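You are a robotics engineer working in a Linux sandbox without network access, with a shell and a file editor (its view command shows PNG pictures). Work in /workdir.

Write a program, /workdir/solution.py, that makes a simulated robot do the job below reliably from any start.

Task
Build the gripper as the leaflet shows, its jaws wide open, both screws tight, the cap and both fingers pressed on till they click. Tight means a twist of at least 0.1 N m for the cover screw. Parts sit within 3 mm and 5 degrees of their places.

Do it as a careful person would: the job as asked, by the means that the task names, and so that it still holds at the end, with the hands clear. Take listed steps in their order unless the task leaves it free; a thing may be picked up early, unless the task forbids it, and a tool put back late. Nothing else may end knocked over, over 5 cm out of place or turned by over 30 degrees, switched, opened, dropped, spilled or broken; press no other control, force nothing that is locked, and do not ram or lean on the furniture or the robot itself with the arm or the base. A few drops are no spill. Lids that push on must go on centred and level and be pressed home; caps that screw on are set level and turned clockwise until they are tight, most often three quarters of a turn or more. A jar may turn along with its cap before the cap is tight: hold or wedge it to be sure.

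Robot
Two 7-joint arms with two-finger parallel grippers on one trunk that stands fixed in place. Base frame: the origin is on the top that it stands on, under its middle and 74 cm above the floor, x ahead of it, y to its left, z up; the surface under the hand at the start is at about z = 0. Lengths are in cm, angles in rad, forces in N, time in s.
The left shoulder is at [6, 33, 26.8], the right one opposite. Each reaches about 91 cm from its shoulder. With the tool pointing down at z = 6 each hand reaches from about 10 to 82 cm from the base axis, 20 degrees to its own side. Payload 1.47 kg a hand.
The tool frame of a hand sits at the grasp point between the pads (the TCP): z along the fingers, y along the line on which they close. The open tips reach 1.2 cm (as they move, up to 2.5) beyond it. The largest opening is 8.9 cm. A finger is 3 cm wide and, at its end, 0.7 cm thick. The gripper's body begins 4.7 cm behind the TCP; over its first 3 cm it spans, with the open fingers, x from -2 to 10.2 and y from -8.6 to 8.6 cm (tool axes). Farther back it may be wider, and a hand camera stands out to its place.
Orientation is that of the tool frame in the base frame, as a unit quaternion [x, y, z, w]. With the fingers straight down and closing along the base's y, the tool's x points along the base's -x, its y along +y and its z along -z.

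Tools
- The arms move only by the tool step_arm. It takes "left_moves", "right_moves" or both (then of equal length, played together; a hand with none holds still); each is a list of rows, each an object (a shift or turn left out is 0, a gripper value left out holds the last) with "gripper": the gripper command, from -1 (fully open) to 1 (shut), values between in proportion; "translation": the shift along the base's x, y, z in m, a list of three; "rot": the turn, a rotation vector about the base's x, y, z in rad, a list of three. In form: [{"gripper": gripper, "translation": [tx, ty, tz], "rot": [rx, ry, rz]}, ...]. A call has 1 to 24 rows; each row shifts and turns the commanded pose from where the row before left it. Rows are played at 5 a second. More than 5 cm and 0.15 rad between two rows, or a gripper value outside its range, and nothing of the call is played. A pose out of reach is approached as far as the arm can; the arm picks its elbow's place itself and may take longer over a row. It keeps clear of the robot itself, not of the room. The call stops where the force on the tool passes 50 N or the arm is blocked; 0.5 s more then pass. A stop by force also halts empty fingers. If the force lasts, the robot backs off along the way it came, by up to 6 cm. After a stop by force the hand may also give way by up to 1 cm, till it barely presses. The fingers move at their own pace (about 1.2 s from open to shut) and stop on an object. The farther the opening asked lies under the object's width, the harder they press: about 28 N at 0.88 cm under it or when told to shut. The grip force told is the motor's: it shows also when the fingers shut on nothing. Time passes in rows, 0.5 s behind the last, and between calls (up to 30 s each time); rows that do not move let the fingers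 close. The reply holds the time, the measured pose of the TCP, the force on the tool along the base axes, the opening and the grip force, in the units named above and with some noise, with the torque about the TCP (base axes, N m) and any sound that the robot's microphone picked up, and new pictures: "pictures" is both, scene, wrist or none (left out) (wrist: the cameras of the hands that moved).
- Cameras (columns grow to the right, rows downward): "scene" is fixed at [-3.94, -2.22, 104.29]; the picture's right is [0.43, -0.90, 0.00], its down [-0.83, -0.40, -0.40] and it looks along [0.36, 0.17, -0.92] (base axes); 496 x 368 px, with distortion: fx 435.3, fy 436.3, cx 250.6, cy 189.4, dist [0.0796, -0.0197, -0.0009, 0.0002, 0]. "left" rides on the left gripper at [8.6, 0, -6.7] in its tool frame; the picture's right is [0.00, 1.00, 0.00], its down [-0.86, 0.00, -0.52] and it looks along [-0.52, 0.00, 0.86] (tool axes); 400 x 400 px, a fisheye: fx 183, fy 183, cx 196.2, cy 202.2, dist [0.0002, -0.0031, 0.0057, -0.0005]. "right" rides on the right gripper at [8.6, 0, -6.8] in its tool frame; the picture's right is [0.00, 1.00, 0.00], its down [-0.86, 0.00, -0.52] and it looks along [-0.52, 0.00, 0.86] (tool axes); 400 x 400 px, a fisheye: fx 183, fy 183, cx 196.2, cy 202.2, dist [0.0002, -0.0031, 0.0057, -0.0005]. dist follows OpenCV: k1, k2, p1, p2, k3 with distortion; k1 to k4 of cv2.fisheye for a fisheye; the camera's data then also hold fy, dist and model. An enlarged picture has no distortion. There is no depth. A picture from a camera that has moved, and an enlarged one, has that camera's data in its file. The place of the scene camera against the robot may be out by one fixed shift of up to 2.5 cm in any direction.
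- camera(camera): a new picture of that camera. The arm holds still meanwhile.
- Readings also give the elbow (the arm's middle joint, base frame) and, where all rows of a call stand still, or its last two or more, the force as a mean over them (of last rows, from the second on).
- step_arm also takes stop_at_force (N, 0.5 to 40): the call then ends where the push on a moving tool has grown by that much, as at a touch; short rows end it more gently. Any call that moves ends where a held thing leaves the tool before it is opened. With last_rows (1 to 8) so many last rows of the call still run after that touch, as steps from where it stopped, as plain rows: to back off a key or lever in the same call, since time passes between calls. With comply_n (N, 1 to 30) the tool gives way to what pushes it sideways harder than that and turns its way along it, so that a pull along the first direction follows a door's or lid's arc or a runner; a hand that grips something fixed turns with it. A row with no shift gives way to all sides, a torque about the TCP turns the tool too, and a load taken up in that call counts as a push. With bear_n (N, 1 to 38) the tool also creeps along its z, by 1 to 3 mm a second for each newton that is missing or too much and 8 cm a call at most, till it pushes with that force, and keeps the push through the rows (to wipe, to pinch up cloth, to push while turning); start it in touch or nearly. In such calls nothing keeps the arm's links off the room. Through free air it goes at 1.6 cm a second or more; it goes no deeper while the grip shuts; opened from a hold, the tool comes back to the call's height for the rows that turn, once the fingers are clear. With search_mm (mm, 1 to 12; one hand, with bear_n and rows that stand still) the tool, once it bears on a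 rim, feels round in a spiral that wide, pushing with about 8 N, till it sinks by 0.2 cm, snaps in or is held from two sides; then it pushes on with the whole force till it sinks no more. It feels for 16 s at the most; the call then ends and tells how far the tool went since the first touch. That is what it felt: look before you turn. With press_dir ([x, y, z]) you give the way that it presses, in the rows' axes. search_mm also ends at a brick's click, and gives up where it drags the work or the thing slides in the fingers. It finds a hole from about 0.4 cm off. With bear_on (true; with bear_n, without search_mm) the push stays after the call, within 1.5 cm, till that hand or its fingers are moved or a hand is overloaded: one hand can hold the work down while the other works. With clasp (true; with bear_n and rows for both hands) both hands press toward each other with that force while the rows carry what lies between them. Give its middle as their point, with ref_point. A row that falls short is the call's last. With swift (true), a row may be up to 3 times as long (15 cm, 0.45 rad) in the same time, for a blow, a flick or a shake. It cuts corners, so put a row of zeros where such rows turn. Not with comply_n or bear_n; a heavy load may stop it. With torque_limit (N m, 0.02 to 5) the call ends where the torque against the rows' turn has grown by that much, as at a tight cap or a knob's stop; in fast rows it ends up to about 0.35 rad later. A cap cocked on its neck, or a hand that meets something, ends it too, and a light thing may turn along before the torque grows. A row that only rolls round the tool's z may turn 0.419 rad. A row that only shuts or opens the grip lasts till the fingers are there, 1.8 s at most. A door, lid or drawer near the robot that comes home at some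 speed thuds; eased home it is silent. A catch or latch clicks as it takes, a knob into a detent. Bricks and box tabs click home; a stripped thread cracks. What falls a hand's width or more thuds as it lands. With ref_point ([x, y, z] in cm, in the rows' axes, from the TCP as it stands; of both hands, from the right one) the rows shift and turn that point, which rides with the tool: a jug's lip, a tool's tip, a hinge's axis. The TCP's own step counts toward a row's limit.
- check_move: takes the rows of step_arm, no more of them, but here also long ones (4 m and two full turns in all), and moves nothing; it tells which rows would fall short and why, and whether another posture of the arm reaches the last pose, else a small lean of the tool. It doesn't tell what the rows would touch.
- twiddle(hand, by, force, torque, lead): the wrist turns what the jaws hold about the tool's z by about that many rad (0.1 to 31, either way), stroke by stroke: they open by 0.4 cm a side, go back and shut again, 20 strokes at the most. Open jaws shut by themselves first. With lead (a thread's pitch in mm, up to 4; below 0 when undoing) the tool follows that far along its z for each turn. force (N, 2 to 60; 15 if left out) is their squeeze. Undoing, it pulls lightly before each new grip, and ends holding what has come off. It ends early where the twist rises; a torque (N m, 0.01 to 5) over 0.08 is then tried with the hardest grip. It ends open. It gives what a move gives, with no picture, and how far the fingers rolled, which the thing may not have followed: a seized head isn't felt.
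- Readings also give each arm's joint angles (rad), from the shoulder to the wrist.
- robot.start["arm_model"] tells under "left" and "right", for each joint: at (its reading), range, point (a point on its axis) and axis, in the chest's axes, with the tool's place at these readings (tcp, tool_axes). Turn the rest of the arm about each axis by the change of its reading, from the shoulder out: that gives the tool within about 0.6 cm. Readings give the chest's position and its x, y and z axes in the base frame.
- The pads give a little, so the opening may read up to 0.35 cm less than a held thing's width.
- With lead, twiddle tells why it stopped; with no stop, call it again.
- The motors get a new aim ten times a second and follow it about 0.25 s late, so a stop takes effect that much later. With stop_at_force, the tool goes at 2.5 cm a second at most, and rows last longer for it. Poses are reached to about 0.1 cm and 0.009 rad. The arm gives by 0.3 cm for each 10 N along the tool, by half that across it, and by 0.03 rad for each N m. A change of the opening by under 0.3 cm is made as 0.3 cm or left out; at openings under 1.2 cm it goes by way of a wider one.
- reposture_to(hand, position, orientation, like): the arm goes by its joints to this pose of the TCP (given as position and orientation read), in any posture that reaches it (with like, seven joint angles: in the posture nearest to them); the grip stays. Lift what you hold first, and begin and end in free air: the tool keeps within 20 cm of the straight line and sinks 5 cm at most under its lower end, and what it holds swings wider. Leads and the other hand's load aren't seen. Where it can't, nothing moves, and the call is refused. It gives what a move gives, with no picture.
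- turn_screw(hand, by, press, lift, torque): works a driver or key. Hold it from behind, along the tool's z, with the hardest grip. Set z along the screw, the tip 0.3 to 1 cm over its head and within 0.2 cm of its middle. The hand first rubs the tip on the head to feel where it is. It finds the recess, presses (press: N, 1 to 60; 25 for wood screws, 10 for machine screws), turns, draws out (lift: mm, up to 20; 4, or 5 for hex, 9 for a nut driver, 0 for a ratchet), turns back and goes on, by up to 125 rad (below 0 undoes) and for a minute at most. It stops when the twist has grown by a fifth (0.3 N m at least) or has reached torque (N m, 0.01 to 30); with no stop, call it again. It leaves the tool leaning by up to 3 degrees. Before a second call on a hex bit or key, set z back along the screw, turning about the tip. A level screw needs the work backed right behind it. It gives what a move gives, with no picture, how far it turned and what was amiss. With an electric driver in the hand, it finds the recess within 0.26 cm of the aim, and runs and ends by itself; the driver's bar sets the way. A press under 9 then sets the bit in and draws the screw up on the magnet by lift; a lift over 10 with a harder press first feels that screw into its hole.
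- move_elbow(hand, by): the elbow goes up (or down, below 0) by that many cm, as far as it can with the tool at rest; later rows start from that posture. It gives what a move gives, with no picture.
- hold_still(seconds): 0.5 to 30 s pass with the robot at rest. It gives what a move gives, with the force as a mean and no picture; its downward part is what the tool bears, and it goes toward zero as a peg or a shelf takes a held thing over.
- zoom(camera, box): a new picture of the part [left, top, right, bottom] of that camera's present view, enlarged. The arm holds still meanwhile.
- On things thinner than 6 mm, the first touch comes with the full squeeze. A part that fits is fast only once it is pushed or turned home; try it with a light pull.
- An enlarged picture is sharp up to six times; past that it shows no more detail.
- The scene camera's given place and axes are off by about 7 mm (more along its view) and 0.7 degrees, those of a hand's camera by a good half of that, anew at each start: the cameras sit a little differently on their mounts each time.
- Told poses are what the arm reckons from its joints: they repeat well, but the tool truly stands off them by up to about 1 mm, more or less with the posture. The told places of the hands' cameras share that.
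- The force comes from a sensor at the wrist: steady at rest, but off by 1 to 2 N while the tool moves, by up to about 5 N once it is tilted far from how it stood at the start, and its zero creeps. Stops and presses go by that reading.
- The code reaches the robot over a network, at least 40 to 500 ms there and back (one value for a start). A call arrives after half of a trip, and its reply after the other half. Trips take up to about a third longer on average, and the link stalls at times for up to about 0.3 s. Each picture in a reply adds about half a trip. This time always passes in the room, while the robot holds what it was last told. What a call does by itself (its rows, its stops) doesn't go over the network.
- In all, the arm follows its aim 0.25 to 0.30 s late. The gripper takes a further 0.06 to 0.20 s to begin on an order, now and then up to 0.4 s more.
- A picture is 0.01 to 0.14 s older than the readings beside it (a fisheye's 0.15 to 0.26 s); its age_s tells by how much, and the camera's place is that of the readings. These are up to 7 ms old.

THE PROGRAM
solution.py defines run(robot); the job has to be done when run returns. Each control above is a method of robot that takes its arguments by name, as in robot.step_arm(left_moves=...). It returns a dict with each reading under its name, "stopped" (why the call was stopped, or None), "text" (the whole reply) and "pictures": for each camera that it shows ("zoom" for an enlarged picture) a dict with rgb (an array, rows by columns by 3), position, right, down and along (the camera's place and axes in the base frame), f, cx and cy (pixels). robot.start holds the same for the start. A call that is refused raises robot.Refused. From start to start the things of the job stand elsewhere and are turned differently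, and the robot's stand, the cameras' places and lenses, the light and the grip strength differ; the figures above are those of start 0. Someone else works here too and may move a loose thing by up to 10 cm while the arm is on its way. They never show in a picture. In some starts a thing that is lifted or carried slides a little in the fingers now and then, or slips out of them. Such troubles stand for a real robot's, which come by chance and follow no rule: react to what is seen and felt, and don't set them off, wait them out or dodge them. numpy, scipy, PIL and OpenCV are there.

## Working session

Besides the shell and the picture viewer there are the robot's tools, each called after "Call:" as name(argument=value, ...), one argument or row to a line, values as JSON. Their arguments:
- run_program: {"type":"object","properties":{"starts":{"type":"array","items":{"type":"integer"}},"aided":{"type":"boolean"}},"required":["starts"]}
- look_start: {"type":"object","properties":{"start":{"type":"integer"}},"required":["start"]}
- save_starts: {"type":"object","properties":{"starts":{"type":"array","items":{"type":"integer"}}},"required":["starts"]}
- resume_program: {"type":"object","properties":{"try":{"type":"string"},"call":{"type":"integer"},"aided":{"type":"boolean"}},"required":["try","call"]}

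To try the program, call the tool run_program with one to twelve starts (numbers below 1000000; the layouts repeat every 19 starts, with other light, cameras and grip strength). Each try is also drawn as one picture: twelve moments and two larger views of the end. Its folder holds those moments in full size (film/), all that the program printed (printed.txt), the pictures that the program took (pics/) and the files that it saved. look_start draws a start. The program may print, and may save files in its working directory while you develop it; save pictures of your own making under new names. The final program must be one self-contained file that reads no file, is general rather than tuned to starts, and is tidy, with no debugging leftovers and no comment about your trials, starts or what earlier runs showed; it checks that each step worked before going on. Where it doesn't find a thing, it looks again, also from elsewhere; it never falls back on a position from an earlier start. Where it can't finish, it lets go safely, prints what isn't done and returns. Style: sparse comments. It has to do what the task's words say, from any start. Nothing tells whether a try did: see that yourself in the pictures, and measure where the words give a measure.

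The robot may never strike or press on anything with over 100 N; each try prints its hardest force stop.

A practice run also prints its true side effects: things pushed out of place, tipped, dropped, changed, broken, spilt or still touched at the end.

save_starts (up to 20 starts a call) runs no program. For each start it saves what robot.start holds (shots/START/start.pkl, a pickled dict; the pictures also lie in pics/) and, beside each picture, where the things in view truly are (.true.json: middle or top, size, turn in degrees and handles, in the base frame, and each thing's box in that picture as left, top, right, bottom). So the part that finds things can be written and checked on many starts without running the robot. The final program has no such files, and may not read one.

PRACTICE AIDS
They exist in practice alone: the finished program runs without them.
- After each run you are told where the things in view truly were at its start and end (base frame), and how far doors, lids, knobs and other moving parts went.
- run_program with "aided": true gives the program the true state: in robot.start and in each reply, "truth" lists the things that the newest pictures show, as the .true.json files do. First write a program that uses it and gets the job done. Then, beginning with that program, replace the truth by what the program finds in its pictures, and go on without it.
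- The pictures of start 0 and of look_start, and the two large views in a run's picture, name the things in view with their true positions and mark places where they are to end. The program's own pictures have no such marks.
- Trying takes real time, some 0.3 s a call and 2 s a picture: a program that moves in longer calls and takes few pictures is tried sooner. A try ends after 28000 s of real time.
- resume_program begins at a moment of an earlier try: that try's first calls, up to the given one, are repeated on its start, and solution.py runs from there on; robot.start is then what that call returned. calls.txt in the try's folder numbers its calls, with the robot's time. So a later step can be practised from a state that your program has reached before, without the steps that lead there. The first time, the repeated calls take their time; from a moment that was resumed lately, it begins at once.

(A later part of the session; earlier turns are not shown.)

Call:
run_program(
  starts=[41,42,43,45,48,49,34,35,74,65],
)

```text
start 41: the program ran to its end; ended at 1883 s after 1061 calls; force stops 0; side effects: none; picture: runs/049_start41/film.png
truly, at the start (base frame, cm): gripper body middle [28.8, 5.0, 4.4], turned -90.0 degrees; toothed slide middle [21.4, 37.4, 2.6], turned -82.0 degrees; red finger pad middle [39.5, 15.5, 1.6], turned -43.0 degrees; toothed slide middle [39.3, 48.7, 2.4], turned -51.0 degrees; red finger pad middle [36.4, -5.2, 1.6], turned -35.0 degrees; brass pinion middle [40.1, 0.9, 1.3], turned -111.0 degrees; blue slotted cover middle [30.3, -18.5, 1.3], turned -90.0 degrees; flanged bush middle [16.3, -21.5, 0.8], turned -8.0 degrees; gripper finger middle [31.9, 24.9, 1.9], turned 162.0 degrees; gripper finger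 middle [14.1, 26.5, 1.0], turned -164.0 degrees; yellow shaft cap middle [26.5, -5.4, 0.7], turned -101.0 degrees; cover screw middle [36.0, -13.0, 1.3], turned 45.0 degrees; cover screw middle [19.0, -37.2, 0.4], turned -117.0 degrees; gripper leaflet middle [56.8, 5.1, 13.3], turned -89.0 degrees; cross screwdriver middle [39.3, -21.5, 2.4], turned -90.0 degrees; cover board middle [31.8, -21.5, 0.9], turned -90.0 degrees
truly, at the end (base frame, cm): gripper body middle [28.8, 5.0, 4.4], turned -90.0 degrees; toothed slide middle [28.8, 6.8, 6.7], turned -91.0 degrees; red finger pad middle [28.9, 8.1, 10.9], turned -91.0 degrees; toothed slide middle [28.8, 3.2, 6.7], turned 90.0 degrees; red finger pad middle [28.8, 1.8, 10.9], turned 89.0 degrees; brass pinion middle [28.8, 5.0, 6.3], turned -124.0 degrees; blue slotted cover middle [28.9, 5.0, 6.5], turned 90.0 degrees; flanged bush middle [28.9, 5.0, 6.9], turned -102.0 degrees; gripper finger middle [28.9, 9.3, 9.3], turned -91.0 degrees; gripper finger middle [28.8, 0.6, 9.3], turned 90.0 degrees; yellow shaft cap middle [28.8, 5.0, 8.5], turned 139.0 degrees; cover screw middle [28.8, -1.0, 6.5], turned -109.0 degrees; cover screw middle [28.9, 11.0, 6.5], turned 77.0 degrees
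While putting a screw in: no clear way.
While putting a screw in: no way to take the screw as it lay.
While putting a screw in: no way to take the screw as it lay.
While putting a screw in: no way to take the screw as it lay.
While putting a finger in: the finger had to be laid down first.
While putting a finger in: the finger had to be laid down first.
The gripper is built.

start 42: the program ran to its end; ended at 1841 s after 1013 calls; force stops 0; side effects: none; picture: runs/049_start42/film.png
truly, at the start (base frame, cm): gripper body middle [32.5, -3.0, 4.4], turned -102.0 degrees; toothed slide middle [22.1, 27.5, 2.6], turned -83.0 degrees; red finger pad middle [30.2, 11.4, 2.5], turned 167.0 degrees; toothed slide middle [26.7, 37.9, 1.7], turned -94.0 degrees; red finger pad middle [13.5, 23.5, 1.6], turned -60.0 degrees; brass pinion middle [18.6, -10.0, 1.3], turned 12.0 degrees; blue slotted cover middle [30.3, -28.5, 1.3], turned -90.0 degrees; flanged bush middle [18.8, -4.7, 0.8], turned -60.0 degrees; gripper finger middle [44.1, 11.3, 1.4], turned -56.0 degrees; gripper finger middle [38.8, -9.3, 1.0], turned -168.0 degrees; yellow shaft cap middle [7.5, -42.0, 0.7], turned -75.0 degrees; cover screw middle [40.1, -16.9, 0.4], turned -172.0 degrees; cover screw middle [26.8, -43.1, 1.3], turned -25.0 degrees; gripper leaflet middle [58.1, -6.7, 13.3], turned -89.0 degrees; cross screwdriver middle [39.3, -31.5, 2.4], turned -90.0 degrees; cover board middle [31.8, -31.5, 0.9], turned -90.0 degrees
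truly, at the end (base frame, cm): gripper body middle [32.5, -3.0, 4.4], turned -102.0 degrees; toothed slide middle [32.9, -1.3, 6.7], turned -102.0 degrees; red finger pad middle [33.2, 0.1, 10.9], turned -103.0 degrees; toothed slide middle [32.1, -4.8, 6.7], turned 78.0 degrees; red finger pad middle [31.8, -6.1, 11.0], turned 77.0 degrees; brass pinion middle [32.5, -3.0, 6.3], turned 8.0 degrees; blue slotted cover middle [32.5, -3.0, 6.5], turned -102.0 degrees; flanged bush middle [32.5, -3.0, 6.9], turned -70.0 degrees; gripper finger middle [33.4, 1.2, 9.3], turned -103.0 degrees; gripper finger middle [31.6, -7.3, 9.3], turned 78.0 degrees; yellow shaft cap middle [32.5, -3.0, 8.5], turned -59.0 degrees; cover screw middle [31.2, -8.8, 6.5], turned -93.0 degrees; cover screw middle [33.8, 2.9, 6.5], turned 40.0 degrees; hose chart middle [41.6, 87.0, 13.3], turned -90.0 degrees
While putting a screw in: the screw had to be laid down first.
While putting a cap in: no way to take the cap as it lay.
While putting a finger in: the finger had to be laid down first.
While putting a finger in: the finger had to be laid down first.
The gripper is built.

start 43: the program ran to its end; ended at 1704 s after 1002 calls; force stops 0; side effects: none; picture: runs/049_start43/film.png
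truly, at the start (base frame, cm): gripper body middle [30.4, 1.3, 4.4], turned -74.0 degrees; toothed slide middle [29.8, 32.0, 2.6], turned -90.0 degrees; red finger pad middle [32.2, 15.1, 2.5], turned 131.0 degrees; toothed slide middle [41.5, 15.6, 2.6], turned -155.0 degrees; red finger pad middle [46.0, 46.1, 1.6], turned -133.0 degrees; brass pinion middle [48.5, -8.2, 1.3], turned 40.0 degrees; blue slotted cover middle [35.3, -23.5, 1.3], turned -90.0 degrees; flanged bush middle [39.4, -37.0, 1.7], turned -141.0 degrees; gripper finger middle [41.0, 37.9, 1.9], turned -13.0 degrees; gripper finger middle [19.6, 29.6, 1.0], turned 175.0 degrees; yellow shaft cap middle [40.2, -1.1, 0.7], turned -117.0 degrees; cover screw middle [19.2, -4.6, 0.4], turned -158.0 degrees; cover screw middle [17.0, -40.7, 0.4], turned -170.0 degrees; jaw board middle [36.8, 26.5, 0.5], turned -90.0 degrees; cross screwdriver middle [44.3, -26.5, 2.4], turned -90.0 degrees; cover board middle [36.8, -26.5, 0.9], turned -90.0 degrees
truly, at the end (base frame, cm): gripper body middle [30.3, 1.2, 4.4], turned -75.0 degrees; toothed slide middle [30.9, -0.5, 6.7], turned 105.0 degrees; red finger pad middle [31.2, -1.8, 10.9], turned 106.0 degrees; toothed slide middle [29.9, 2.9, 6.7], turned -74.0 degrees; red finger pad middle [29.6, 4.2, 10.9], turned -73.0 degrees; brass pinion middle [30.4, 1.2, 6.3], turned 72.0 degrees; blue slotted cover middle [30.3, 1.2, 6.5], turned -75.0 degrees; flanged bush middle [30.3, 1.2, 6.9], turned -59.0 degrees; gripper finger middle [29.2, 5.3, 9.3], turned -74.0 degrees; gripper finger middle [31.5, -3.0, 9.3], turned 106.0 degrees; yellow shaft cap middle [30.3, 1.2, 8.5], turned 10.0 degrees; cover screw middle [32.0, -4.6, 6.5], turned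 -64.0 degrees; cover screw middle [28.7, 7.0, 6.5], turned 82.0 degrees
While putting a screw in: the screw had to be laid down first.
While putting a finger in: the finger had to be laid down first.
While putting a finger in: no clear way.
The gripper is built.

start 45: the program ran to its end; ended at 2064 s after 1074 calls; force stops 0; side effects: none; picture: runs/049_start45/film.png
truly, at the start (base frame, cm): gripper body middle [35.2, 6.4, 4.4], turned -77.0 degrees; toothed slide middle [27.3, 43.4, 2.6], turned -90.0 degrees; red finger pad middle [36.2, 32.2, 2.5], turned -171.0 degrees; toothed slide middle [34.7, 52.1, 2.3], turned 101.0 degrees; red finger pad middle [49.1, 13.1, 1.6], turned -116.0 degrees; brass pinion middle [21.6, -0.4, 1.3], turned -108.0 degrees; blue slotted cover middle [33.4, -13.3, 1.3], turned -89.0 degrees; flanged bush middle [24.8, 18.5, 0.8], turned -21.0 degrees; gripper finger middle [47.5, 19.9, 1.0], turned -62.0 degrees; gripper finger middle [23.7, 9.7, 1.0], turned 33.0 degrees; yellow shaft cap middle [56.1, -25.1, 0.7], turned -60.0 degrees; cover screw middle [26.0, -5.4, 1.3], turned 95.0 degrees; cover screw middle [18.3, -8.0, 0.4], turned 78.0 degrees; jaw board middle [34.4, 38.0, 0.5], turned -90.0 degrees; gripper leaflet middle [63.1, 8.3, 13.3], turned -90.0 degrees; cross screwdriver middle [42.5, -16.2, 2.4], turned -89.0 degrees
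truly, at the end (base frame, cm): gripper body middle [35.3, 6.4, 4.4], turned -77.0 degrees; toothed slide middle [34.9, 8.1, 6.7], turned -76.0 degrees; red finger pad middle [36.0, 3.2, 10.9], turned 104.0 degrees; toothed slide middle [35.7, 4.6, 6.7], turned 104.0 degrees; red finger pad middle [34.6, 9.4, 10.9], turned -76.0 degrees; brass pinion middle [35.3, 6.3, 6.3], turned -75.0 degrees; blue slotted cover middle [35.3, 6.4, 6.5], turned 103.0 degrees; flanged bush middle [35.3, 6.4, 6.9], turned -132.0 degrees; gripper finger middle [36.3, 2.1, 9.3], turned 104.0 degrees; gripper finger middle [34.3, 10.6, 9.3], turned -76.0 degrees; yellow shaft cap middle [35.3, 6.4, 8.5], turned 24.0 degrees; cover screw middle [36.6, 0.5, 6.5], turned -93.0 degrees; cover screw middle [33.9, 12.2, 6.5], turned 69.0 degrees
While putting a pinion in: a thing left the jaws.
While putting a pinion in: a thing left the jaws.
While tightening the screws: a thing left the jaws.
While putting a finger in: the finger had to be laid down first.
The gripper is built.

start 48: the program ran to its end; ended at 2123 s after 1084 calls; force stops 0; side effects: none; picture: runs/049_start48/film.png
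truly, at the start (base frame, cm): gripper body middle [30.4, -2.3, 4.4], turned -93.0 degrees; toothed slide middle [27.5, 32.5, 2.6], turned -89.0 degrees; red finger pad middle [13.8, 18.8, 1.6], turned 46.0 degrees; toothed slide middle [24.3, 45.9, 1.7], turned -67.0 degrees; red finger pad middle [39.6, 36.5, 2.5], turned -107.0 degrees; brass pinion middle [35.7, 8.4, 1.3], turned 86.0 degrees; blue slotted cover middle [35.6, -22.9, 1.3], turned -90.0 degrees; flanged bush middle [14.0, -41.6, 0.8], turned 16.0 degrees; gripper finger middle [25.7, 25.0, 1.9], turned -51.0 degrees; gripper finger middle [19.1, 18.9, 1.1], turned -169.0 degrees; yellow shaft cap middle [40.0, 0.6, 0.7], turned -131.0 degrees; cover screw middle [24.6, -46.4, 0.4], turned -147.0 degrees; cover screw middle [5.1, -17.1, 0.4], turned 158.0 degrees; cross screwdriver middle [44.6, -25.9, 2.4], turned -90.0 degrees; gripper leaflet middle [61.9, 3.5, 13.3], turned -90.0 degrees; cover board middle [37.1, -25.9, 0.9], turned -90.0 degrees
truly, at the end (base frame, cm): gripper body middle [30.5, -2.4, 4.4], turned -94.0 degrees; toothed slide middle [30.4, -4.1, 6.7], turned 87.0 degrees; red finger pad middle [30.7, 0.8, 10.9], turned -94.0 degrees; toothed slide middle [30.6, -0.6, 6.7], turned -94.0 degrees; red finger pad middle [30.3, -5.5, 10.9], turned 87.0 degrees; brass pinion middle [30.5, -2.4, 6.3], turned -53.0 degrees; blue slotted cover middle [30.5, -2.4, 6.5], turned -93.0 degrees; flanged bush middle [30.5, -2.4, 6.9], turned -174.0 degrees; gripper finger middle [30.8, 1.9, 9.3], turned -94.0 degrees; gripper finger middle [30.3, -6.7, 9.3], turned 87.0 degrees; yellow shaft cap middle [30.5, -2.4, 8.5], turned -74.0 degrees; cover screw middle [30.9, 3.6, 6.5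], turned 53.0 degrees
While putting a screw in: no way to take the screw as it lay.
While putting a screw in: the screw had to be laid down first.
While tightening the screws: the screwdriver sits askew in the jaws.
While putting a finger in: the finger had to be laid down first.
While putting a pad in: the pad does not sit in its place.
The gripper is built.

start 49: the program ran to its end; ended at 1928 s after 941 calls; force stops 0; side effects: none; picture: runs/049_start49/film.png
truly, at the start (base frame, cm): gripper body middle [31.8, 8.9, 4.4], turned -116.0 degrees; toothed slide middle [29.2, 38.4, 2.6], turned -93.0 degrees; red finger pad middle [49.5, 8.3, 1.6], turned -84.0 degrees; toothed slide middle [28.8, 47.3, 2.0], turned 17.0 degrees; red finger pad middle [29.1, 23.4, 2.5], turned 78.0 degrees; brass pinion middle [21.5, -37.2, 1.3], turned 140.0 degrees; blue slotted cover middle [35.3, -18.5, 1.3], turned -90.0 degrees; flanged bush middle [17.2, -1.6, 0.8], turned -167.0 degrees; gripper finger middle [42.6, 43.7, 1.9], turned 10.0 degrees; gripper finger middle [34.5, -5.4, 1.0], turned 71.0 degrees; yellow shaft cap middle [39.7, -32.7, 1.6], turned 15.0 degrees; cover screw middle [28.0, -6.8, 0.4], turned -65.0 degrees; cover screw middle [35.1, -40.5, 0.4], turned -33.0 degrees; cross screwdriver middle [44.3, -21.5, 2.4], turned -90.0 degrees; cover board middle [36.8, -21.5, 0.9], turned -90.0 degrees; gripper leaflet middle [63.1, 6.9, 13.3], turned -90.0 degrees
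truly, at the end (base frame, cm): gripper body middle [31.9, 9.0, 4.4], turned -116.0 degrees; toothed slide middle [31.1, 7.3, 6.7], turned 64.0 degrees; red finger pad middle [30.5, 6.0, 10.9], turned 63.0 degrees; toothed slide middle [32.7, 10.6, 6.7], turned -116.0 degrees; red finger pad middle [33.4, 11.9, 10.9], turned -116.0 degrees; brass pinion middle [31.9, 9.0, 6.3], turned -116.0 degrees; blue slotted cover middle [31.9, 9.0, 6.5], turned 64.0 degrees; flanged bush middle [31.9, 9.0, 6.9], turned -59.0 degrees; gripper finger middle [33.8, 12.9, 9.3], turned -116.0 degrees; gripper finger middle [30.0, 5.0, 9.3], turned 64.0 degrees; yellow shaft cap middle [31.9, 9.0, 8.5], turned 19.0 degrees; cover screw middle [29.2, 3.6, 6.5], turned -121.0 degrees; cover screw middle [34.5, 14.4, 6.5], turned 40.0 degrees
While putting a screw in: a thing left the jaws.
While putting a finger in: the finger has moved.
The gripper is built.

start 34: the program ran to its end; ended at 1615 s after 910 calls; force stops 0; side effects: none; picture: runs/049_start34/film.png
truly, at the start (base frame, cm): gripper body middle [37.6, 12.4, 4.4], turned -77.0 degrees; toothed slide middle [29.8, 42.0, 2.6], turned -90.0 degrees; red finger pad middle [16.7, 42.9, 1.6], turned 100.0 degrees; toothed slide middle [32.7, 25.9, 2.4], turned 92.0 degrees; red finger pad middle [54.9, 38.6, 1.6], turned -1.0 degrees; brass pinion middle [31.2, -36.3, 1.3], turned -128.0 degrees; blue slotted cover middle [35.3, -13.5, 1.3], turned -90.0 degrees; flanged bush middle [19.8, -28.1, 0.8], turned -55.0 degrees; gripper finger middle [41.0, 51.8, 1.0], turned 177.0 degrees; gripper finger middle [25.6, 20.5, 1.0], turned -104.0 degrees; yellow shaft cap middle [23.6, 11.3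, 0.7], turned -105.0 degrees; cover screw middle [43.2, -36.2, 0.4], turned -113.0 degrees; cover screw middle [27.7, -7.3, 1.3], turned -80.0 degrees; cross screwdriver middle [44.3, -16.5, 2.4], turned -90.0 degrees; cover board middle [36.8, -16.5, 0.9], turned -90.0 degrees; jaw board middle [36.8, 36.5, 0.5], turned -90.0 degrees
truly, at the end (base frame, cm): gripper body middle [37.7, 12.5, 4.4], turned -77.0 degrees; toothed slide middle [38.1, 10.7, 6.7], turned 103.0 degrees; red finger pad middle [37.0, 15.5, 10.9], turned -76.0 degrees; toothed slide middle [37.3, 14.2, 6.7], turned -76.0 degrees; red finger pad middle [38.5, 9.4, 10.9], turned 102.0 degrees; brass pinion middle [37.7, 12.5, 6.3], turned -111.0 degrees; blue slotted cover middle [37.7, 12.5, 6.5], turned 103.0 degrees; flanged bush middle [37.7, 12.5, 6.9], turned 67.0 degrees; gripper finger middle [36.7, 16.7, 9.3], turned -76.0 degrees; gripper finger middle [38.7, 8.3, 9.3], turned 103.0 degrees; yellow shaft cap middle [37.7, 12.5, 8.5], turned 27.0 degrees; cover screw middle [36.3, 18.3, 6.5], turned 134.0 degrees; cover screw middle [39.1, 6.6, 6.5], turned -53.0 degrees
While putting a screw in: the screw had to be laid down first.
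The gripper is built.

start 35: the program ran to its end; ended at 2030 s after 1016 calls; force stops 0; side effects: none; picture: runs/049_start35/film.png
truly, at the start (base frame, cm): gripper body middle [26.5, 4.7, 4.4], turned -94.0 degrees; toothed slide middle [24.8, 37.0, 2.6], turned -90.0 degrees; red finger pad middle [44.1, 26.3, 2.5], turned -23.0 degrees; toothed slide middle [32.6, 26.5, 2.6], turned -5.0 degrees; red finger pad middle [34.8, 14.6, 1.6], turned -119.0 degrees; brass pinion middle [19.0, -23.2, 2.2], turned 174.0 degrees; blue slotted cover middle [30.6, -19.8, 1.3], turned -93.0 degrees; flanged bush middle [22.4, -6.0, 0.8], turned -135.0 degrees; gripper finger middle [17.0, 34.1, 1.2], turned 173.0 degrees; gripper finger middle [36.7, 33.4, 1.9], turned -144.0 degrees; yellow shaft cap middle [14.1, -8.4, 0.7], turned 0.0 degrees; cover screw middle [15.2, 2.1, 0.4], turned -159.0 degrees; cover screw middle [20.7, -8.7, 0.4], turned 48.0 degrees; jaw board middle [31.8, 31.5, 0.5], turned -90.0 degrees; gripper leaflet middle [57.9, 5.4, 13.3], turned -90.0 degrees; cross screwdriver middle [39.4, -23.2, 2.4], turned -93.0 degrees
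truly, at the end (base frame, cm): gripper body middle [26.6, 4.6, 4.4], turned -94.0 degrees; toothed slide middle [26.7, 6.5, 6.7], turned -95.0 degrees; red finger pad middle [26.8, 7.8, 10.9], turned -94.0 degrees; toothed slide middle [26.5, 2.9, 6.7], turned 86.0 degrees; red finger pad middle [26.4, 1.5, 10.9], turned 86.0 degrees; brass pinion middle [26.6, 4.6, 6.3], turned 158.0 degrees; blue slotted cover middle [26.6, 4.6, 6.5], turned -94.0 degrees; flanged bush middle [26.6, 4.6, 6.9], turned -151.0 degrees; gripper finger middle [26.3, 0.3, 9.3], turned 86.0 degrees; gripper finger middle [26.9, 9.0, 9.3], turned -94.0 degrees; yellow shaft cap middle [26.6, 4.6, 8.5], turned 39.0 degrees; cover screw middle [27.0, 10.6, 6.5], turned 51.0 degrees; cover screw middle [26.1, -1.4, 6.5], turned 55.0 degrees
While putting a screw in: the screw had to be laid down first.
While putting a finger in: no clear way.
The gripper is built.

start 74: the program ran to its end; ended at 1817 s after 958 calls; force stops 0; side effects: none; picture: runs/049_start74/film.png
truly, at the start (base frame, cm): gripper body middle [32.1, 3.2, 4.4], turned -95.0 degrees; toothed slide middle [27.2, 33.1, 2.6], turned -92.0 degrees; red finger pad middle [46.4, 36.4, 2.5], turned 108.0 degrees; toothed slide middle [22.0, -8.9, 1.7], turned 101.0 degrees; red finger pad middle [29.7, 17.6, 2.5], turned 175.0 degrees; brass pinion middle [29.7, -8.5, 1.3], turned 91.0 degrees; blue slotted cover middle [35.3, -23.5, 1.3], turned -90.0 degrees; flanged bush middle [42.4, -10.2, 0.8], turned -107.0 degrees; gripper finger middle [50.2, 34.8, 1.0], turned -5.0 degrees; gripper finger middle [37.4, 19.8, 1.9], turned -55.0 degrees; yellow shaft cap middle [36.5, -13.7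, 1.2], turned 66.0 degrees; cover screw middle [12.2, -41.8, 0.4], turned 79.0 degrees; cover screw middle [19.1, -16.5, 0.4], turned -140.0 degrees; cross screwdriver middle [44.3, -26.5, 2.4], turned -90.0 degrees; cover board middle [36.8, -26.5, 0.9], turned -90.0 degrees; jaw board middle [34.0, 27.4, 0.5], turned -92.0 degrees
truly, at the end (base frame, cm): gripper body middle [32.1, 3.2, 4.4], turned -96.0 degrees; toothed slide middle [31.9, 1.4, 6.7], turned 84.0 degrees; red finger pad middle [32.5, 6.4, 10.9], turned -97.0 degrees; toothed slide middle [32.3, 5.0, 6.7], turned -95.0 degrees; red finger pad middle [31.8, 0.0, 10.9], turned 84.0 degrees; brass pinion middle [32.2, 3.2, 6.3], turned -59.0 degrees; blue slotted cover middle [32.2, 3.2, 6.5], turned -96.0 degrees; flanged bush middle [32.2, 3.2, 6.9], turned -77.0 degrees; gripper finger middle [32.6, 7.5, 9.3], turned -96.0 degrees; gripper finger middle [31.7, -1.2, 9.3], turned 84.0 degrees; yellow shaft cap middle [32.1, 3.2, 8.5], turned -153.0 degrees; cover screw middle [32.7, 9.2, 6.5], turned -44.0 degrees; cover screw middle [31.6, -2.7, 6.5], turned -94.0 degrees
While putting a screw in: no way to take the screw as it lay.
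While putting a finger in: the finger had to be laid down first.
The gripper is built.

start 65: the program ran to its end; ended at 2165 s after 1024 calls; force stops 0; side effects: none; picture: runs/049_start65/film.png
truly, at the start (base frame, cm): gripper body middle [37.5, -22.3, 4.4], turned -92.0 degrees; toothed slide middle [29.8, 12.0, 2.6], turned -90.0 degrees; red finger pad middle [38.8, -11.8, 1.6], turned -134.0 degrees; toothed slide middle [11.3, 2.1, 1.7], turned 87.0 degrees; red finger pad middle [37.4, 18.4, 2.5], turned -71.0 degrees; brass pinion middle [22.9, -54.5, 1.9], turned -114.0 degrees; blue slotted cover middle [35.3, -43.5, 1.3], turned -90.0 degrees; flanged bush middle [39.9, -54.0, 1.7], turned 99.0 degrees; gripper finger middle [19.9, -15.0, 1.0], turned 145.0 degrees; gripper finger middle [21.1, -4.6, 1.0], turned -118.0 degrees; yellow shaft cap middle [20.4, -62.4, 0.7], turned 114.0 degrees; cover screw middle [15.9, -55.6, 0.4], turned 64.0 degrees; jaw board middle [36.8, 6.5, 0.5], turned -90.0 degrees; gripper leaflet middle [61.5, -20.7, 13.3], turned -90.0 degrees
truly, at the end (base frame, cm): gripper body middle [37.6, -22.3, 4.4], turned -92.0 degrees; toothed slide middle [37.7, -20.5, 6.7], turned -92.0 degrees; red finger pad middle [37.7, -19.1, 10.9], turned -93.0 degrees; toothed slide middle [37.6, -24.1, 6.7], turned 88.0 degrees; red finger pad middle [37.5, -25.5, 10.9], turned 88.0 degrees; brass pinion middle [37.6, -22.3, 6.3], turned -92.0 degrees; blue slotted cover middle [37.6, -22.3, 6.5], turned -92.0 degrees; flanged bush middle [37.6, -22.3, 6.9], turned -149.0 degrees; gripper finger middle [37.8, -17.9, 9.3], turned -92.0 degrees; gripper finger middle [37.5, -26.7, 9.3], turned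 88.0 degrees; yellow shaft cap middle [37.6, -22.3, 8.5], turned 25.0 degrees; cover screw middle [37.4, -28.3, 6.5], turned -66.0 degrees; cover screw middle [37.8, -16.3, 6.5], turned 94.0 degrees; hose chart middle [46.7, 72.0, 13.3], turned -90.0 degrees; air test panel middle [26.3, 72.0, 2.1], turned -90.0 degrees
While tightening the screws: the screwdriver had to be laid down first.
While putting a finger in: the finger had to be laid down first.
The gripper is built.
```

```bash
cd /workdir; ls; ls runs | tail -15; wc -l src/*.py; cat strip.py; cat build.sh
```

```text
S.pkl
__pycache__
build.sh
crop.py
dev.py
e1.py
e2.py
e3.py
e4.py
e5.py
e6.py
ed.py
final.py
fits.py
lib0.py
mont.py
mt.py
o1.txt
o2.txt
off.py
p1.py
p2.py
pics
probe_pts.pkl
rect.py
res.sh
rng.sh
runs
shapes_dev.py
shots
sm.sh
solution.py
src
src_bak1
src_bak2
src_bak3
src_bak4
src_bak5
src_bak6
src_bak7
src_bak8
start0
strip.py
t1.py
t10.py
t11.py
t12.py
t13.py
t14.py
t15.py
t16.py
t17.py
t18.py
t19.py
t2.py
t20.py
t21.py
t22.py
t23.py
t24.py
t25.py
t26.py
t27.py
t28.py
t3.py
t4.py
t40.py
t5.py
t6.py
t7.py
t8.py
t9.py
tr.sh
v
x1.py
x2.py
x3.py
xi.py
xp.py
xp2.py
xr.py
xs.py
046_start44
046_start46
046_start55
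047_start55
048_start40
049_start34
049_start35
049_start41
049_start42
049_start43
049_start45
049_start48
049_start49
049_start65
049_start74
    88 src/a_geom.py
   108 src/b_shape.py
   142 src/c_parts.py
   311 src/d_vision.py
   396 src/e_motion.py
   505 src/f_scene.py
   255 src/g_grasp.py
   312 src/h_handle.py
   387 src/i_job.py
    56 src/y_debug.py
  2560 total
# strip.py : src without its debugging -> final.py
import ast,glob,re
text=''.join(open(f).read() for f in sorted(glob.glob('/workdir/src/*.py')) if 'y_debug' not in f)
drop=set()
for n in ast.walk(ast.parse(text)):
    if isinstance(n,ast.Expr) and isinstance(n.value,ast.Call) and getattr(n.value.func,'id','') in ('trace','keep','sketch','called','checkpoint'):
        drop|=set(range(n.lineno,n.end_lineno+1))
out=''.join(l for i,l in enumerate(text.splitlines(True),1) if i not in drop)
out=re.sub(r'\n+(# -{20,} )',r'\n\n\n\1',out).rstrip()+'\n'
compile(out,'final.py','exec')
open('/workdir/final.py','w').write(out)
print(len(out.splitlines()),'lines; longest',max(map(len,out.splitlines())))
#!/bin/bash
# build.sh [extra test file]
cd /workdir; cat src/*.py $1 > solution.py; python3 -m py_compile solution.py
```

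```bash
cd /workdir; for d in runs/049_*; do echo == $d; grep -E "RETRY|CRASH" $d/trace.txt | cut -c1-220 | head -12; done
```

```text
== runs/049_start34
c304 v103 t474 cpu75 RETRY the screw had to be laid down first 
== runs/049_start35
c324 v103 t609 cpu82 RETRY the screw had to be laid down first 
c832 v223 t1702 cpu146 RETRY no clear way 
== runs/049_start41
c267 v90 t427 cpu80 RETRY no clear way 
c350 v109 t562 cpu99 RETRY no way to take the screw as it lay 
c358 v109 t591 cpu111 RETRY no way to take the screw as it lay 
c386 v116 t642 cpu125 RETRY no way to take the screw as it lay 
c839 v227 t1534 cpu197 RETRY the finger had to be laid down first 
c909 v245 t1651 cpu220 RETRY the finger had to be laid down first 
== runs/049_start42
c315 v103 t516 cpu87 RETRY the screw had to be laid down first 
c694 v197 t1326 cpu146 RETRY no way to take the cap as it lay 
c769 v216 t1444 cpu160 RETRY the finger had to be laid down first 
c855 v234 t1595 cpu175 RETRY the finger had to be laid down first 
== runs/049_start43
c263 v91 t411 cpu75 RETRY the screw had to be laid down first 
c769 v224 t1366 cpu145 RETRY the finger had to be laid down first 
c829 v228 t1441 cpu148 RETRY no clear way 
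== runs/049_start45
c189 v66 t331 cpu60 RETRY a thing left the jaws 
c215 v72 t378 cpu68 RETRY a thing left the jaws 
c441 v135 t792 cpu132 RETRY a thing left the jaws 
c897 v246 t1753 cpu199 RETRY the finger had to be laid down first 
== runs/049_start48
c322 v106 t582 cpu82 RETRY no way to take the screw as it lay 
c356 v113 t646 cpu91 RETRY the screw had to be laid down first 
c636 v184 t1296 cpu123 RETRY the screwdriver sits askew in the jaws 
c871 v232 t1750 cpu163 RETRY the finger had to be laid down first 
c1055 v285 t2071 cpu190 RETRY the pad does not sit in its place 
== runs/049_start49
c304 v103 t554 cpu81 RETRY a thing left the jaws 
c776 v228 t1612 cpu152 RETRY the finger has moved 
== runs/049_start65
c377 v117 t727 cpu95 RETRY the screwdriver had to be laid down first 
c864 v233 t1853 cpu169 RETRY the finger had to be laid down first 
== runs/049_start74
c304 v101 t512 cpu82 RETRY no way to take the screw as it lay 
c805 v224 t1554 cpu165 RETRY the finger had to be laid down first 
```

```bash
cd /workdir; cat src/a_geom.py src/b_shape.py src/c_parts.py
```

```text
"""Builds the leaflet's rack-and-pinion gripper with two arms. Lengths are in cm."""
import collections
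import copy
import itertools

import cv2
import numpy as np
from numpy.linalg import inv, norm
from scipy.spatial import ConvexHull
from scipy.spatial.transform import Rotation

PI = np.pi
X, Y, Z = np.eye(3)
HANDS = ("left", "right")


class Failed(Exception):
    """A step that did not work."""


class Refusal(Failed):
    """A call that the robot would not play."""


def other(hand):
    return HANDS[hand == "left"]


# ---------------------------------------------------------------- poses

def pose(at=(0, 0, 0), rot=None):
    T = np.eye(4)
    T[:3, 3] = at
    if rot is not None:
        T[:3, :3] = rot
    return T


def shift(x=0.0, y=0.0, z=0.0):
    return pose((x, y, z))


def turn(axis, angle=1.0):
    return pose(rot=Rotation.from_rotvec(np.multiply(axis, angle)).as_matrix())


def carry(T, points):
    return np.asarray(points, float) @ T[:3, :3].T + T[:3, 3]


def unit(v):
    return v / (norm(v, axis=-1, keepdims=True) + 1e-12)


def gap_between(A, B):
    """Shift and rotation vector, in the outer frame, that take pose A to pose B."""
    return np.r_[B[:3, 3] - A[:3, 3], Rotation.from_matrix(B[:3, :3] @ A[:3, :3].T).as_rotvec()]


def nudged(T, d):
    return pose(T[:3, 3] + d[:3], turn(d[3:])[:3, :3] @ T[:3, :3])


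def heading(v):
    return np.arctan2(v[1], v[0])


def angle_between(a, b):
    return np.arccos(np.clip(unit(a) @ unit(b), -1, 1))


def wrap(angle, period=2 * PI):
    return (angle + period / 2) % period - period / 2


def swung(T, axis, to):
    """T, turned about its origin by the least angle that lays its own axis along 'to'."""
    now = T[:3, :3] @ axis
    hinge = np.cross(now, to)
    if norm(hinge) < 1e-6:
        hinge = np.cross(now, (0, 1, 0) if abs(now[1]) < 0.9 else (1, 0, 0))
    return nudged(T, np.r_[0, 0, 0, unit(hinge) * angle_between(now, to)])


def tool_down(yaw=0.0, pitch=0.0):
    """Fingers down; a positive pitch lifts the camera's side."""
    return turn(Z, yaw) @ turn(Y, PI + pitch)


# ---------------------------------------------------------------- shapes

def rect(x0, x1, y0, y1):
    return [(x0, y0), (x1, y0), (x1, y1), (x0, y1)]


def prism(outline, z0, z1, cut=False, edges="bst"):
    """'edges' names those that show: bottom, sides, top."""
    return dict(outline=np.array(outline, float), z=(z0, z1), cut=cut, edges=edges)


def rod(r, z0, z1, at=(0, 0), cut=False, edges="bst"):
    """With two radii, a cone."""
    a, radii = np.arange(48) * PI / 24, np.broadcast_to(r, 2)
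    return dict(prism(np.c_[np.cos(a), np.sin(a)] * radii.min() + at, z0, z1, cut, edges), r=radii, at=np.array(at, float))


class Shape:
    """A stack of prisms and rods, with sample points along its edges."""

    def __init__(self, solids, spacing, cell=0.01):
        self.solids, self.spacing, self.cell = solids, spacing, cell
        corners = np.vstack([np.c_[s["outline"], np.full(len(s["outline"]), z)]
                             for s in solids if not s["cut"] for z in s["z"]])
        self.hull = corners[ConvexHull(corners).vertices]
        self.levels = np.unique([s["z"] for s in solids])
        self.low, self.high = corners.min(0), corners.max(0)
        self.middle = (self.low + self.high) / 2
        self.radius = norm(self.hull - self.middle, axis=1).max()
        self.layers = self._raster()
        self.points, self.tangents = self._edges()
        self.sketches = {}

    def _raster(self):
        size = np.ceil((self.high - self.low)[:2] / self.cell).astype(int) + 3
        layers = np.zeros((len(self.levels) + 1, size[1], size[0]), np.uint8)
        for layer, z in zip(layers[1:], (self.levels[1:] + self.levels[:-1]) / 2):
            for s in self.solids:
                if s["z"][0] < z < s["z"][1]:
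                    pixels = np.round(((s["outline"] - self.low[:2]) / self.cell + 1) * 16).astype(np.int32)
                    cv2.fillPoly(layer, [pixels], int(not s["cut"]), shift=4)
            layer[:] = cv2.erode(layer, np.ones((3, 3), np.uint8))
        return layers

    def _along(self, a, b):
        n = max(1, int(norm(b - a) / self.spacing + 0.37))
        return a + (b - a) * ((np.arange(n) + 0.5) / n)[:, None], np.tile(unit(b - a), (n, 1))

    def _edges(self):
        runs = []
        for s in self.solids:
            for z, name, r in zip(s["z"], "bt", s.get("r", (0, 0))):
                if name not in s["edges"]:
                    continue
                if r:
                    a = np.linspace(0, 2 * PI, max(12, int(2 * PI * r / self.spacing)), endpoint=False)
                    out = np.c_[np.cos(a), np.sin(a), 0 * a]
                    runs.append((out * r + np.r_[s["at"], z], np.cross(Z, out)))
                else:
                    ring = np.c_[s["outline"], np.full(len(s["outline"]), z)]
                    runs += [self._along(a, b) for a, b in zip(ring, np.roll(ring, -1, 0))]
            if "s" in s["edges"] and "r" not in s:
                runs += [self._along(np.r_[c, s["z"][0]], np.r_[c, s["z"][1]]) for c in s["outline"]]
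        return tuple(np.vstack(part) for part in zip(*runs))

    def edges_from(self, eye):
        """The edge points that this eye sees, with their tangents."""
        runs = [(self.points, self.tangents)]
        for s in self.solids:
            if "r" in s and "s" in s["edges"] and not s["cut"]:
                (r0, r1), (z0, z1), away = s["r"], s["z"], eye[:2] - s["at"]
                cosine = (r0 + (r1 - r0) * (eye[2] - z0) / (z1 - z0)) / (norm(away) + 1e-9)
                for a in heading(away) + np.arccos(cosine) * np.array(SIDES) if abs(cosine) < 1 else ():
                    out = np.array([np.cos(a), np.sin(a)])
                    runs.append(self._along(np.r_[s["at"] + r0 * out, z0], np.r_[s["at"] + r1 * out, z1]))
        points, tangents = (np.vstack(part) for part in zip(*runs))
        seen = ~self.hides(points, eye) & (np.abs((tangents * unit(points - eye)).sum(1)) < 0.95)
        return points[seen], tangents[seen]

    def sketch(self, eye):
        """A few of the edge points seen from about that way, and the length of edge that each stands for."""
        key = tuple(np.round(unit(eye - self.middle) * 5))
        if key not in self.sketches:
            points, tangents = self.edges_from(self.middle + unit(np.array(key)) * 40)
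            shown = np.sqrt(1 - (tangents @ unit(np.array(key))) ** 2).cumsum()
            picked = np.searchsorted(shown, (np.arange(70) + 0.5) * shown[-1] / 70)
            self.sketches[key] = points[picked], tangents[picked], shown[-1] * self.spacing / 70
        return self.sketches[key]

    def inside(self, points):
        cells = ((points[..., :2] - self.low[:2]) / self.cell + 1.5).astype(np.int32)
        return self.layers[np.searchsorted(self.levels, points[..., 2]),
                           cells[..., 1].clip(0, self.layers.shape[1] - 1),
                           cells[..., 0].clip(0, self.layers.shape[2] - 1)] > 0

    def hides(self, points, eye, samples=40):
        """Which points this shape hides from the eye, all in its own frame."""
        way = unit(eye - points) + 1e-9
        a, b = (self.low - points) / way, (self.high - points) / way
        near = np.maximum(np.minimum(a, b).max(1), 5 * self.cell)
        far = np.minimum(np.maximum(a, b).min(1), norm(eye - points, axis=1))
        hit = far > near
        if hit.any():
            t = near[hit, None] + (far - near)[hit, None] * np.linspace(0.02, 1, samples) ** 1.5
            hit[hit] = self.inside(points[hit, None] + way[hit, None] * t[..., None]).any(1)
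        return hit


# ---------------------------------------------------------------- the things

BOARD_TOP, FLOOR, RIM = 0.9, 4.98, 6.0   # heights: a board, the body's pocket and its rim
POST, HOLE = 4.34, 6.0                   # how far out the open jaws' posts and the screws stand
SIDES = (-1, 1)


def body_solids():
    solids = [rod(4.75, 0, 1.0, edges="t"), rod(2.3, 1.0, 3.7, edges=""), prism(rect(-6.8, 6.8, -2.9, 2.9), 3.7, RIM),
              prism(rect(-5.24, 5.24, -2.455, 2.455), FLOOR, RIM, cut=True, edges="t"),
              rod(0.3, FLOOR, 8.7, edges="st"), rod(0.2, 8.7, 8.8, edges="t")]
    for s in SIDES:
        solids += [rod(0.335, FLOOR, RIM, (s * HOLE, 0), cut=True, edges="t"),
                   rod(0.25, RIM, 6.62, (s * 6.0, s * 1.9), edges="st"), rod(0.15, 6.62, 6.72, (s * 6.0, s * 1.9), edges="t")]
    return solids


def cover_solids():
    solids = [prism(rect(-6.8, 6.8, -2.9, 2.9), 0, 0.8), rod(0.925, 0, 0.8, cut=True)]
    for s in SIDES:
        solids += [prism(rect(s * 2.69, s * 4.975, -0.57, 0.57), 0, 0.8, cut=True),
                   rod(0.335, 0, 0.8, (s * HOLE, 0), cut=True), rod(0.275, 0, 0.8, (s * 6.0, s * 1.9), cut=True)]
    return solids


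def slide_solids():
    teeth = [(x + dx, y) for x in 1.61 + 0.785 * np.arange(5, -1, -1)
             for dx, y in ((0.275, -1.55), (0.083, -1.02), (-0.083, -1.02), (-0.275, -1.55))]
    outline = [(-0.8, -2.35), (5.9, -2.35), (5.9, -1.55), *teeth, (0.8, -1.55), (0.8, 2.35), (-0.8, 2.35)]
    bulk = [prism(rect(-0.8, 0.8, -2.35, 2.35), 0, 0.98, edges=""), prism(rect(0.8, 5.9, -2.35, -1.02), 0, 0.98, edges="")]
    return [prism(outline, 0, 0.98), prism(rect(-0.5, 0.5, -0.5, 0.5), 0.98, 3.3),
            prism(rect(-0.42, 0.42, -0.42, 0.42), 3.3, 3.4, edges="t")], bulk


def pinion_solids():
    tooth = np.array([(0.915, -0.154), (1.22, -0.168), (1.47, -0.06), (1.47, 0.06), (1.22, 0.168), (0.915, 0.154)])
    outline = np.vstack([tooth @ turn(Z, PI / 2 + k * PI / 5)[:2, :2].T for k in range(10)])
    return [prism(outline, 0, 0.95), rod(0.6, 0.95, 2.6), rod(0.35, 0, 2.6, cut=True)], [rod(1.47, 0, 0.95)]


def driver_solids(edged):
    profile = [(0, 0.07), (0.2, 0.19), (0.5, 0.27), (1.45, 0.29), (10.25, 0.29), (10.26, 0.8), (10.38, 1.08), (10.6, 1.25),
               (11, 1.33), (12.3, 1.23), (12.9, 1.25), (13.5, 1.37), (14.3, 1.5), (15.4, 1.58), (19.3, 1.6), (20, 1.45),
               (20.5, 1.1), (20.8, 0.5)]
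    return [rod((r0, r1), z0, z1, edges="" if z0 > edged else "bs" if z0 in (0, 1.45, 10.26, 12.9, 19.3) else "s")
            for (z0, r0), (z1, r1) in zip(profile, profile[1:])]


def board_solids(fitted):
    solids = [prism(rect(-12, 12, -13, 13), 0, BOARD_TOP, edges="t"), prism(rect(-4.5, 4.5, -12.9, -11.85), 0, BOARD_TOP, edges="t")]
    if fitted:
        solids += [rod(0.7, BOARD_TOP, 1.9, (8.5, y), edges="t") for y in (-2.5, -8)]
        solids += [prism(rect(-10, 10, y - 0.2, y + 0.2), BOARD_TOP, 1.2, edges="t") for y in (5.5, 9.5)]
    return solids


class Kind:
    """A sort of thing: its shape, its symmetry about z, and which of its directions are down when it is laid or has fallen."""

    def __init__(self, name, count, colour, solids, spacing, downs, period=2 * PI, cell=0.01, flips=(), falls=()):
        solids, bulk = solids if isinstance(solids, tuple) else (solids, solids[:1])
        self.name, self.count, self.colour, self.period = name, count, colour, period
        self.shape, self.bulk = Shape(solids, spacing, cell), bulk + solids[1:]
        self.held = self.shape
        self.downs, self.flips = unit(np.array(downs, float)), [np.eye(4), *flips]
        self.rests = unit(np.array([*downs, *falls], float))

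    def lying(self, down, yaw=0.0):
        """The pose on the table, with the middle over the origin."""
        T = turn(Z, yaw) @ swung(np.eye(4), down, -Z)
        return shift(*-carry(T, self.shape.middle)[:2], -carry(T, self.shape.hull)[:, 2].min()) @ T

    def poses(self, step, downs=None):
        found = []
        for down in self.downs if downs is None else downs:
            period = self.period if abs(down[2]) > 0.999 else 2 * PI
            first = self.lying(down)
            found += [turn(Z, yaw) @ first for yaw in np.linspace(0, period, max(1, round(period / step)), endpoint=False)]
        return found

    def any_poses(self, step):
        downs = [(np.sin(tilt) * np.cos(a), np.sin(tilt) * np.sin(a), -np.cos(tilt))
                 for tilt in np.linspace(0, PI, round(PI / step) + 1)
                 for a in np.linspace(0, self.period, max(1, round(self.period * np.sin(tilt) / step)), endpoint=False)]
        return self.poses(step, np.array(downs))

    def settled(self, T):
        """T made exact, if it is close to a way in which the thing lies on the flat; else None."""
        for down, U in itertools.product(self.downs, self.twins(T)):
            if angle_between(U[:3, :3] @ down, -Z) < 0.08:
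                return swung(U @ pose(self.shape.middle), down, -Z) @ pose(-self.shape.middle)
        return None

    def twins(self, T):
        """The poses that look like T; a round thing's first has its x downward."""
        if self.period:
            return [T @ turn(Z, a) @ flip for a in np.arange(0, 2 * PI - 0.01, self.period) for flip in self.flips]
        return [T @ turn(Z, heading(-T[2]) + a) for a in np.arange(24) * PI / 12]

    def twin(self, T, near):
        """Of the poses that look like T, the one most like 'near'."""
        T = max((T @ flip for flip in self.flips), key=lambda U: U[:3, 2] @ near[:3, 2])
        R = T[:3, :3].T @ near[:3, :3]
        angle = np.arctan2(R[1, 0] - R[0, 1], R[0, 0] + R[1, 1])
        return T @ turn(Z, angle - wrap(angle, self.period) if self.period else angle)


# Colours: hue and its spread in degrees, then the ranges of saturation and brightness.
RED, YELLOW, BLUE = (0, 18, 0.45, 1, 25, 255), (44, 18, 0.62, 1, 35, 255), (220, 25, 0.5, 1, 30, 255)
DARK, PALE, GREY = (0, 180, 0, 0.5, 0, 95), (0, 180, 0, 0.33, 55, 255), (0, 180, 0, 0.36, 20, 255)
ANY = (0, 180, 0, 1, 0, 255)

BODY = Kind("body", 1, DARK, body_solids(), 0.15, [-Z], PI, 0.02)
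COVER = Kind("cover", 1, BLUE, cover_solids(), 0.15, [-Z], PI, 0.02, falls=[Z])
SLIDE = Kind("slide", 2, PALE, slide_solids(), 0.1, [-Z],
             falls=[(0, -0.78, 0.62), (0.46, 0.66, 0.59), -X, (0.58, 0.82, 0), -Y, (0.4, 0, 0.92)])
PINION = Kind("pinion", 1, YELLOW, pinion_solids(), 0.1, [-Z], PI / 5, falls=[(0.89, 0, 0.45), X, Z])
SCREW = Kind("screw", 2, GREY, [rod(0.2, 0, 0.12, edges="b"), rod(0.287, 0.12, 1.19, edges="s"), rod(0.545, 1.19, 1.52),
                          rod(0.43, 1.52, 1.6, edges="t")], 0.05, [(1, 0, -0.24), Z], 0)
BUSH = Kind("bush", 1, DARK, [rod(0.89, 0, 0.75), rod(1.2, 0.75, 1.55), rod(0.68, 0, 1.55, cut=True)], 0.1, [-Z, Z, X], 0,
            falls=[(0.93, 0, -0.38)])
CAP = Kind("cap", 1, YELLOW, [rod(1.1, 0, 0.94), rod(1.1, 0.94, 1.31, edges="st"), rod(0.95, 1.31, 1.45, edges="t"),
                      rod(0.33, 0, 0.9, cut=True, edges="b")], 0.1, [-Z, Z, X], 0)
FINGER = Kind("finger", 2, PALE, [
    prism(rect(-1, 1, -1, 1), 0, 1.42), prism(rect(-1, 1, -1, 1), 1.42, 2.41, edges="st"),
    prism(rect(-0.57, 0.57, -0.57, 0.57), 0, 1.42, cut=True, edges="b"),
    prism([(-0.4, -0.9), (1, -0.9), (1, -0.37), (0.366, -0.65), (0.366, 0.65), (1, 0.37), (1, 0.9), (-0.4, 0.9)], 2.41, 4.56)],
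    0.1, [-X, X, -Y, Y, -Z])
PAD = Kind("pad", 2, RED, [prism([(0.77, -1.1), (0.77, 1.1), (0, 1.1), (0, 0.32), (-0.635, 0.6), (-0.635, -0.6), (0, -0.32),
                             (0, -1.1)], 0, 3.1)], 0.1, [-Z, X, -X], flips=[shift(z=3.1) @ turn(X, PI)],
           falls=[(-0.62, 0.79, 0), Y])
DRIVER = Kind("screwdriver", 1, ANY, driver_solids(21), 0.15, [(1, 0, -0.05)], 0, 0.02)
DRIVER.held = Shape(driver_solids(10.3), 0.08, 0.02)   # the handle is not round: only the shaft tells the pose well
BOARD = Kind("jaw board", 1, GREY, board_solids(False), 0.5, [-Z], cell=0.1)
TRAY = Kind("cover board", 1, GREY, board_solids(True), 0.5, [-Z], cell=0.1)
LEAFLET = Kind("leaflet", 1, ANY, [prism(rect(-21, 21, 0, 30.5), -0.3, 0, edges="t")], 0.6, [(0, -0.87, -0.5)], cell=0.1)

PALM = Shape([prism(rect(-2.2, 2.2, -9, 9), -12, -4.4)], 5, 0.2)
JAW = Shape([prism(rect(-1.58, 1.58, -0.04, 0.75), -4, 0.06), prism(rect(-0.85, 0.85, 0, 1.3), -4, -0.75),
             prism(rect(-1.4, 1.4, -0.1, 2.2), -7.5, -3.7), prism(rect(-1.0, 1.0, 0, 5), -7.5, -4.6)], 5, 0.02)
```

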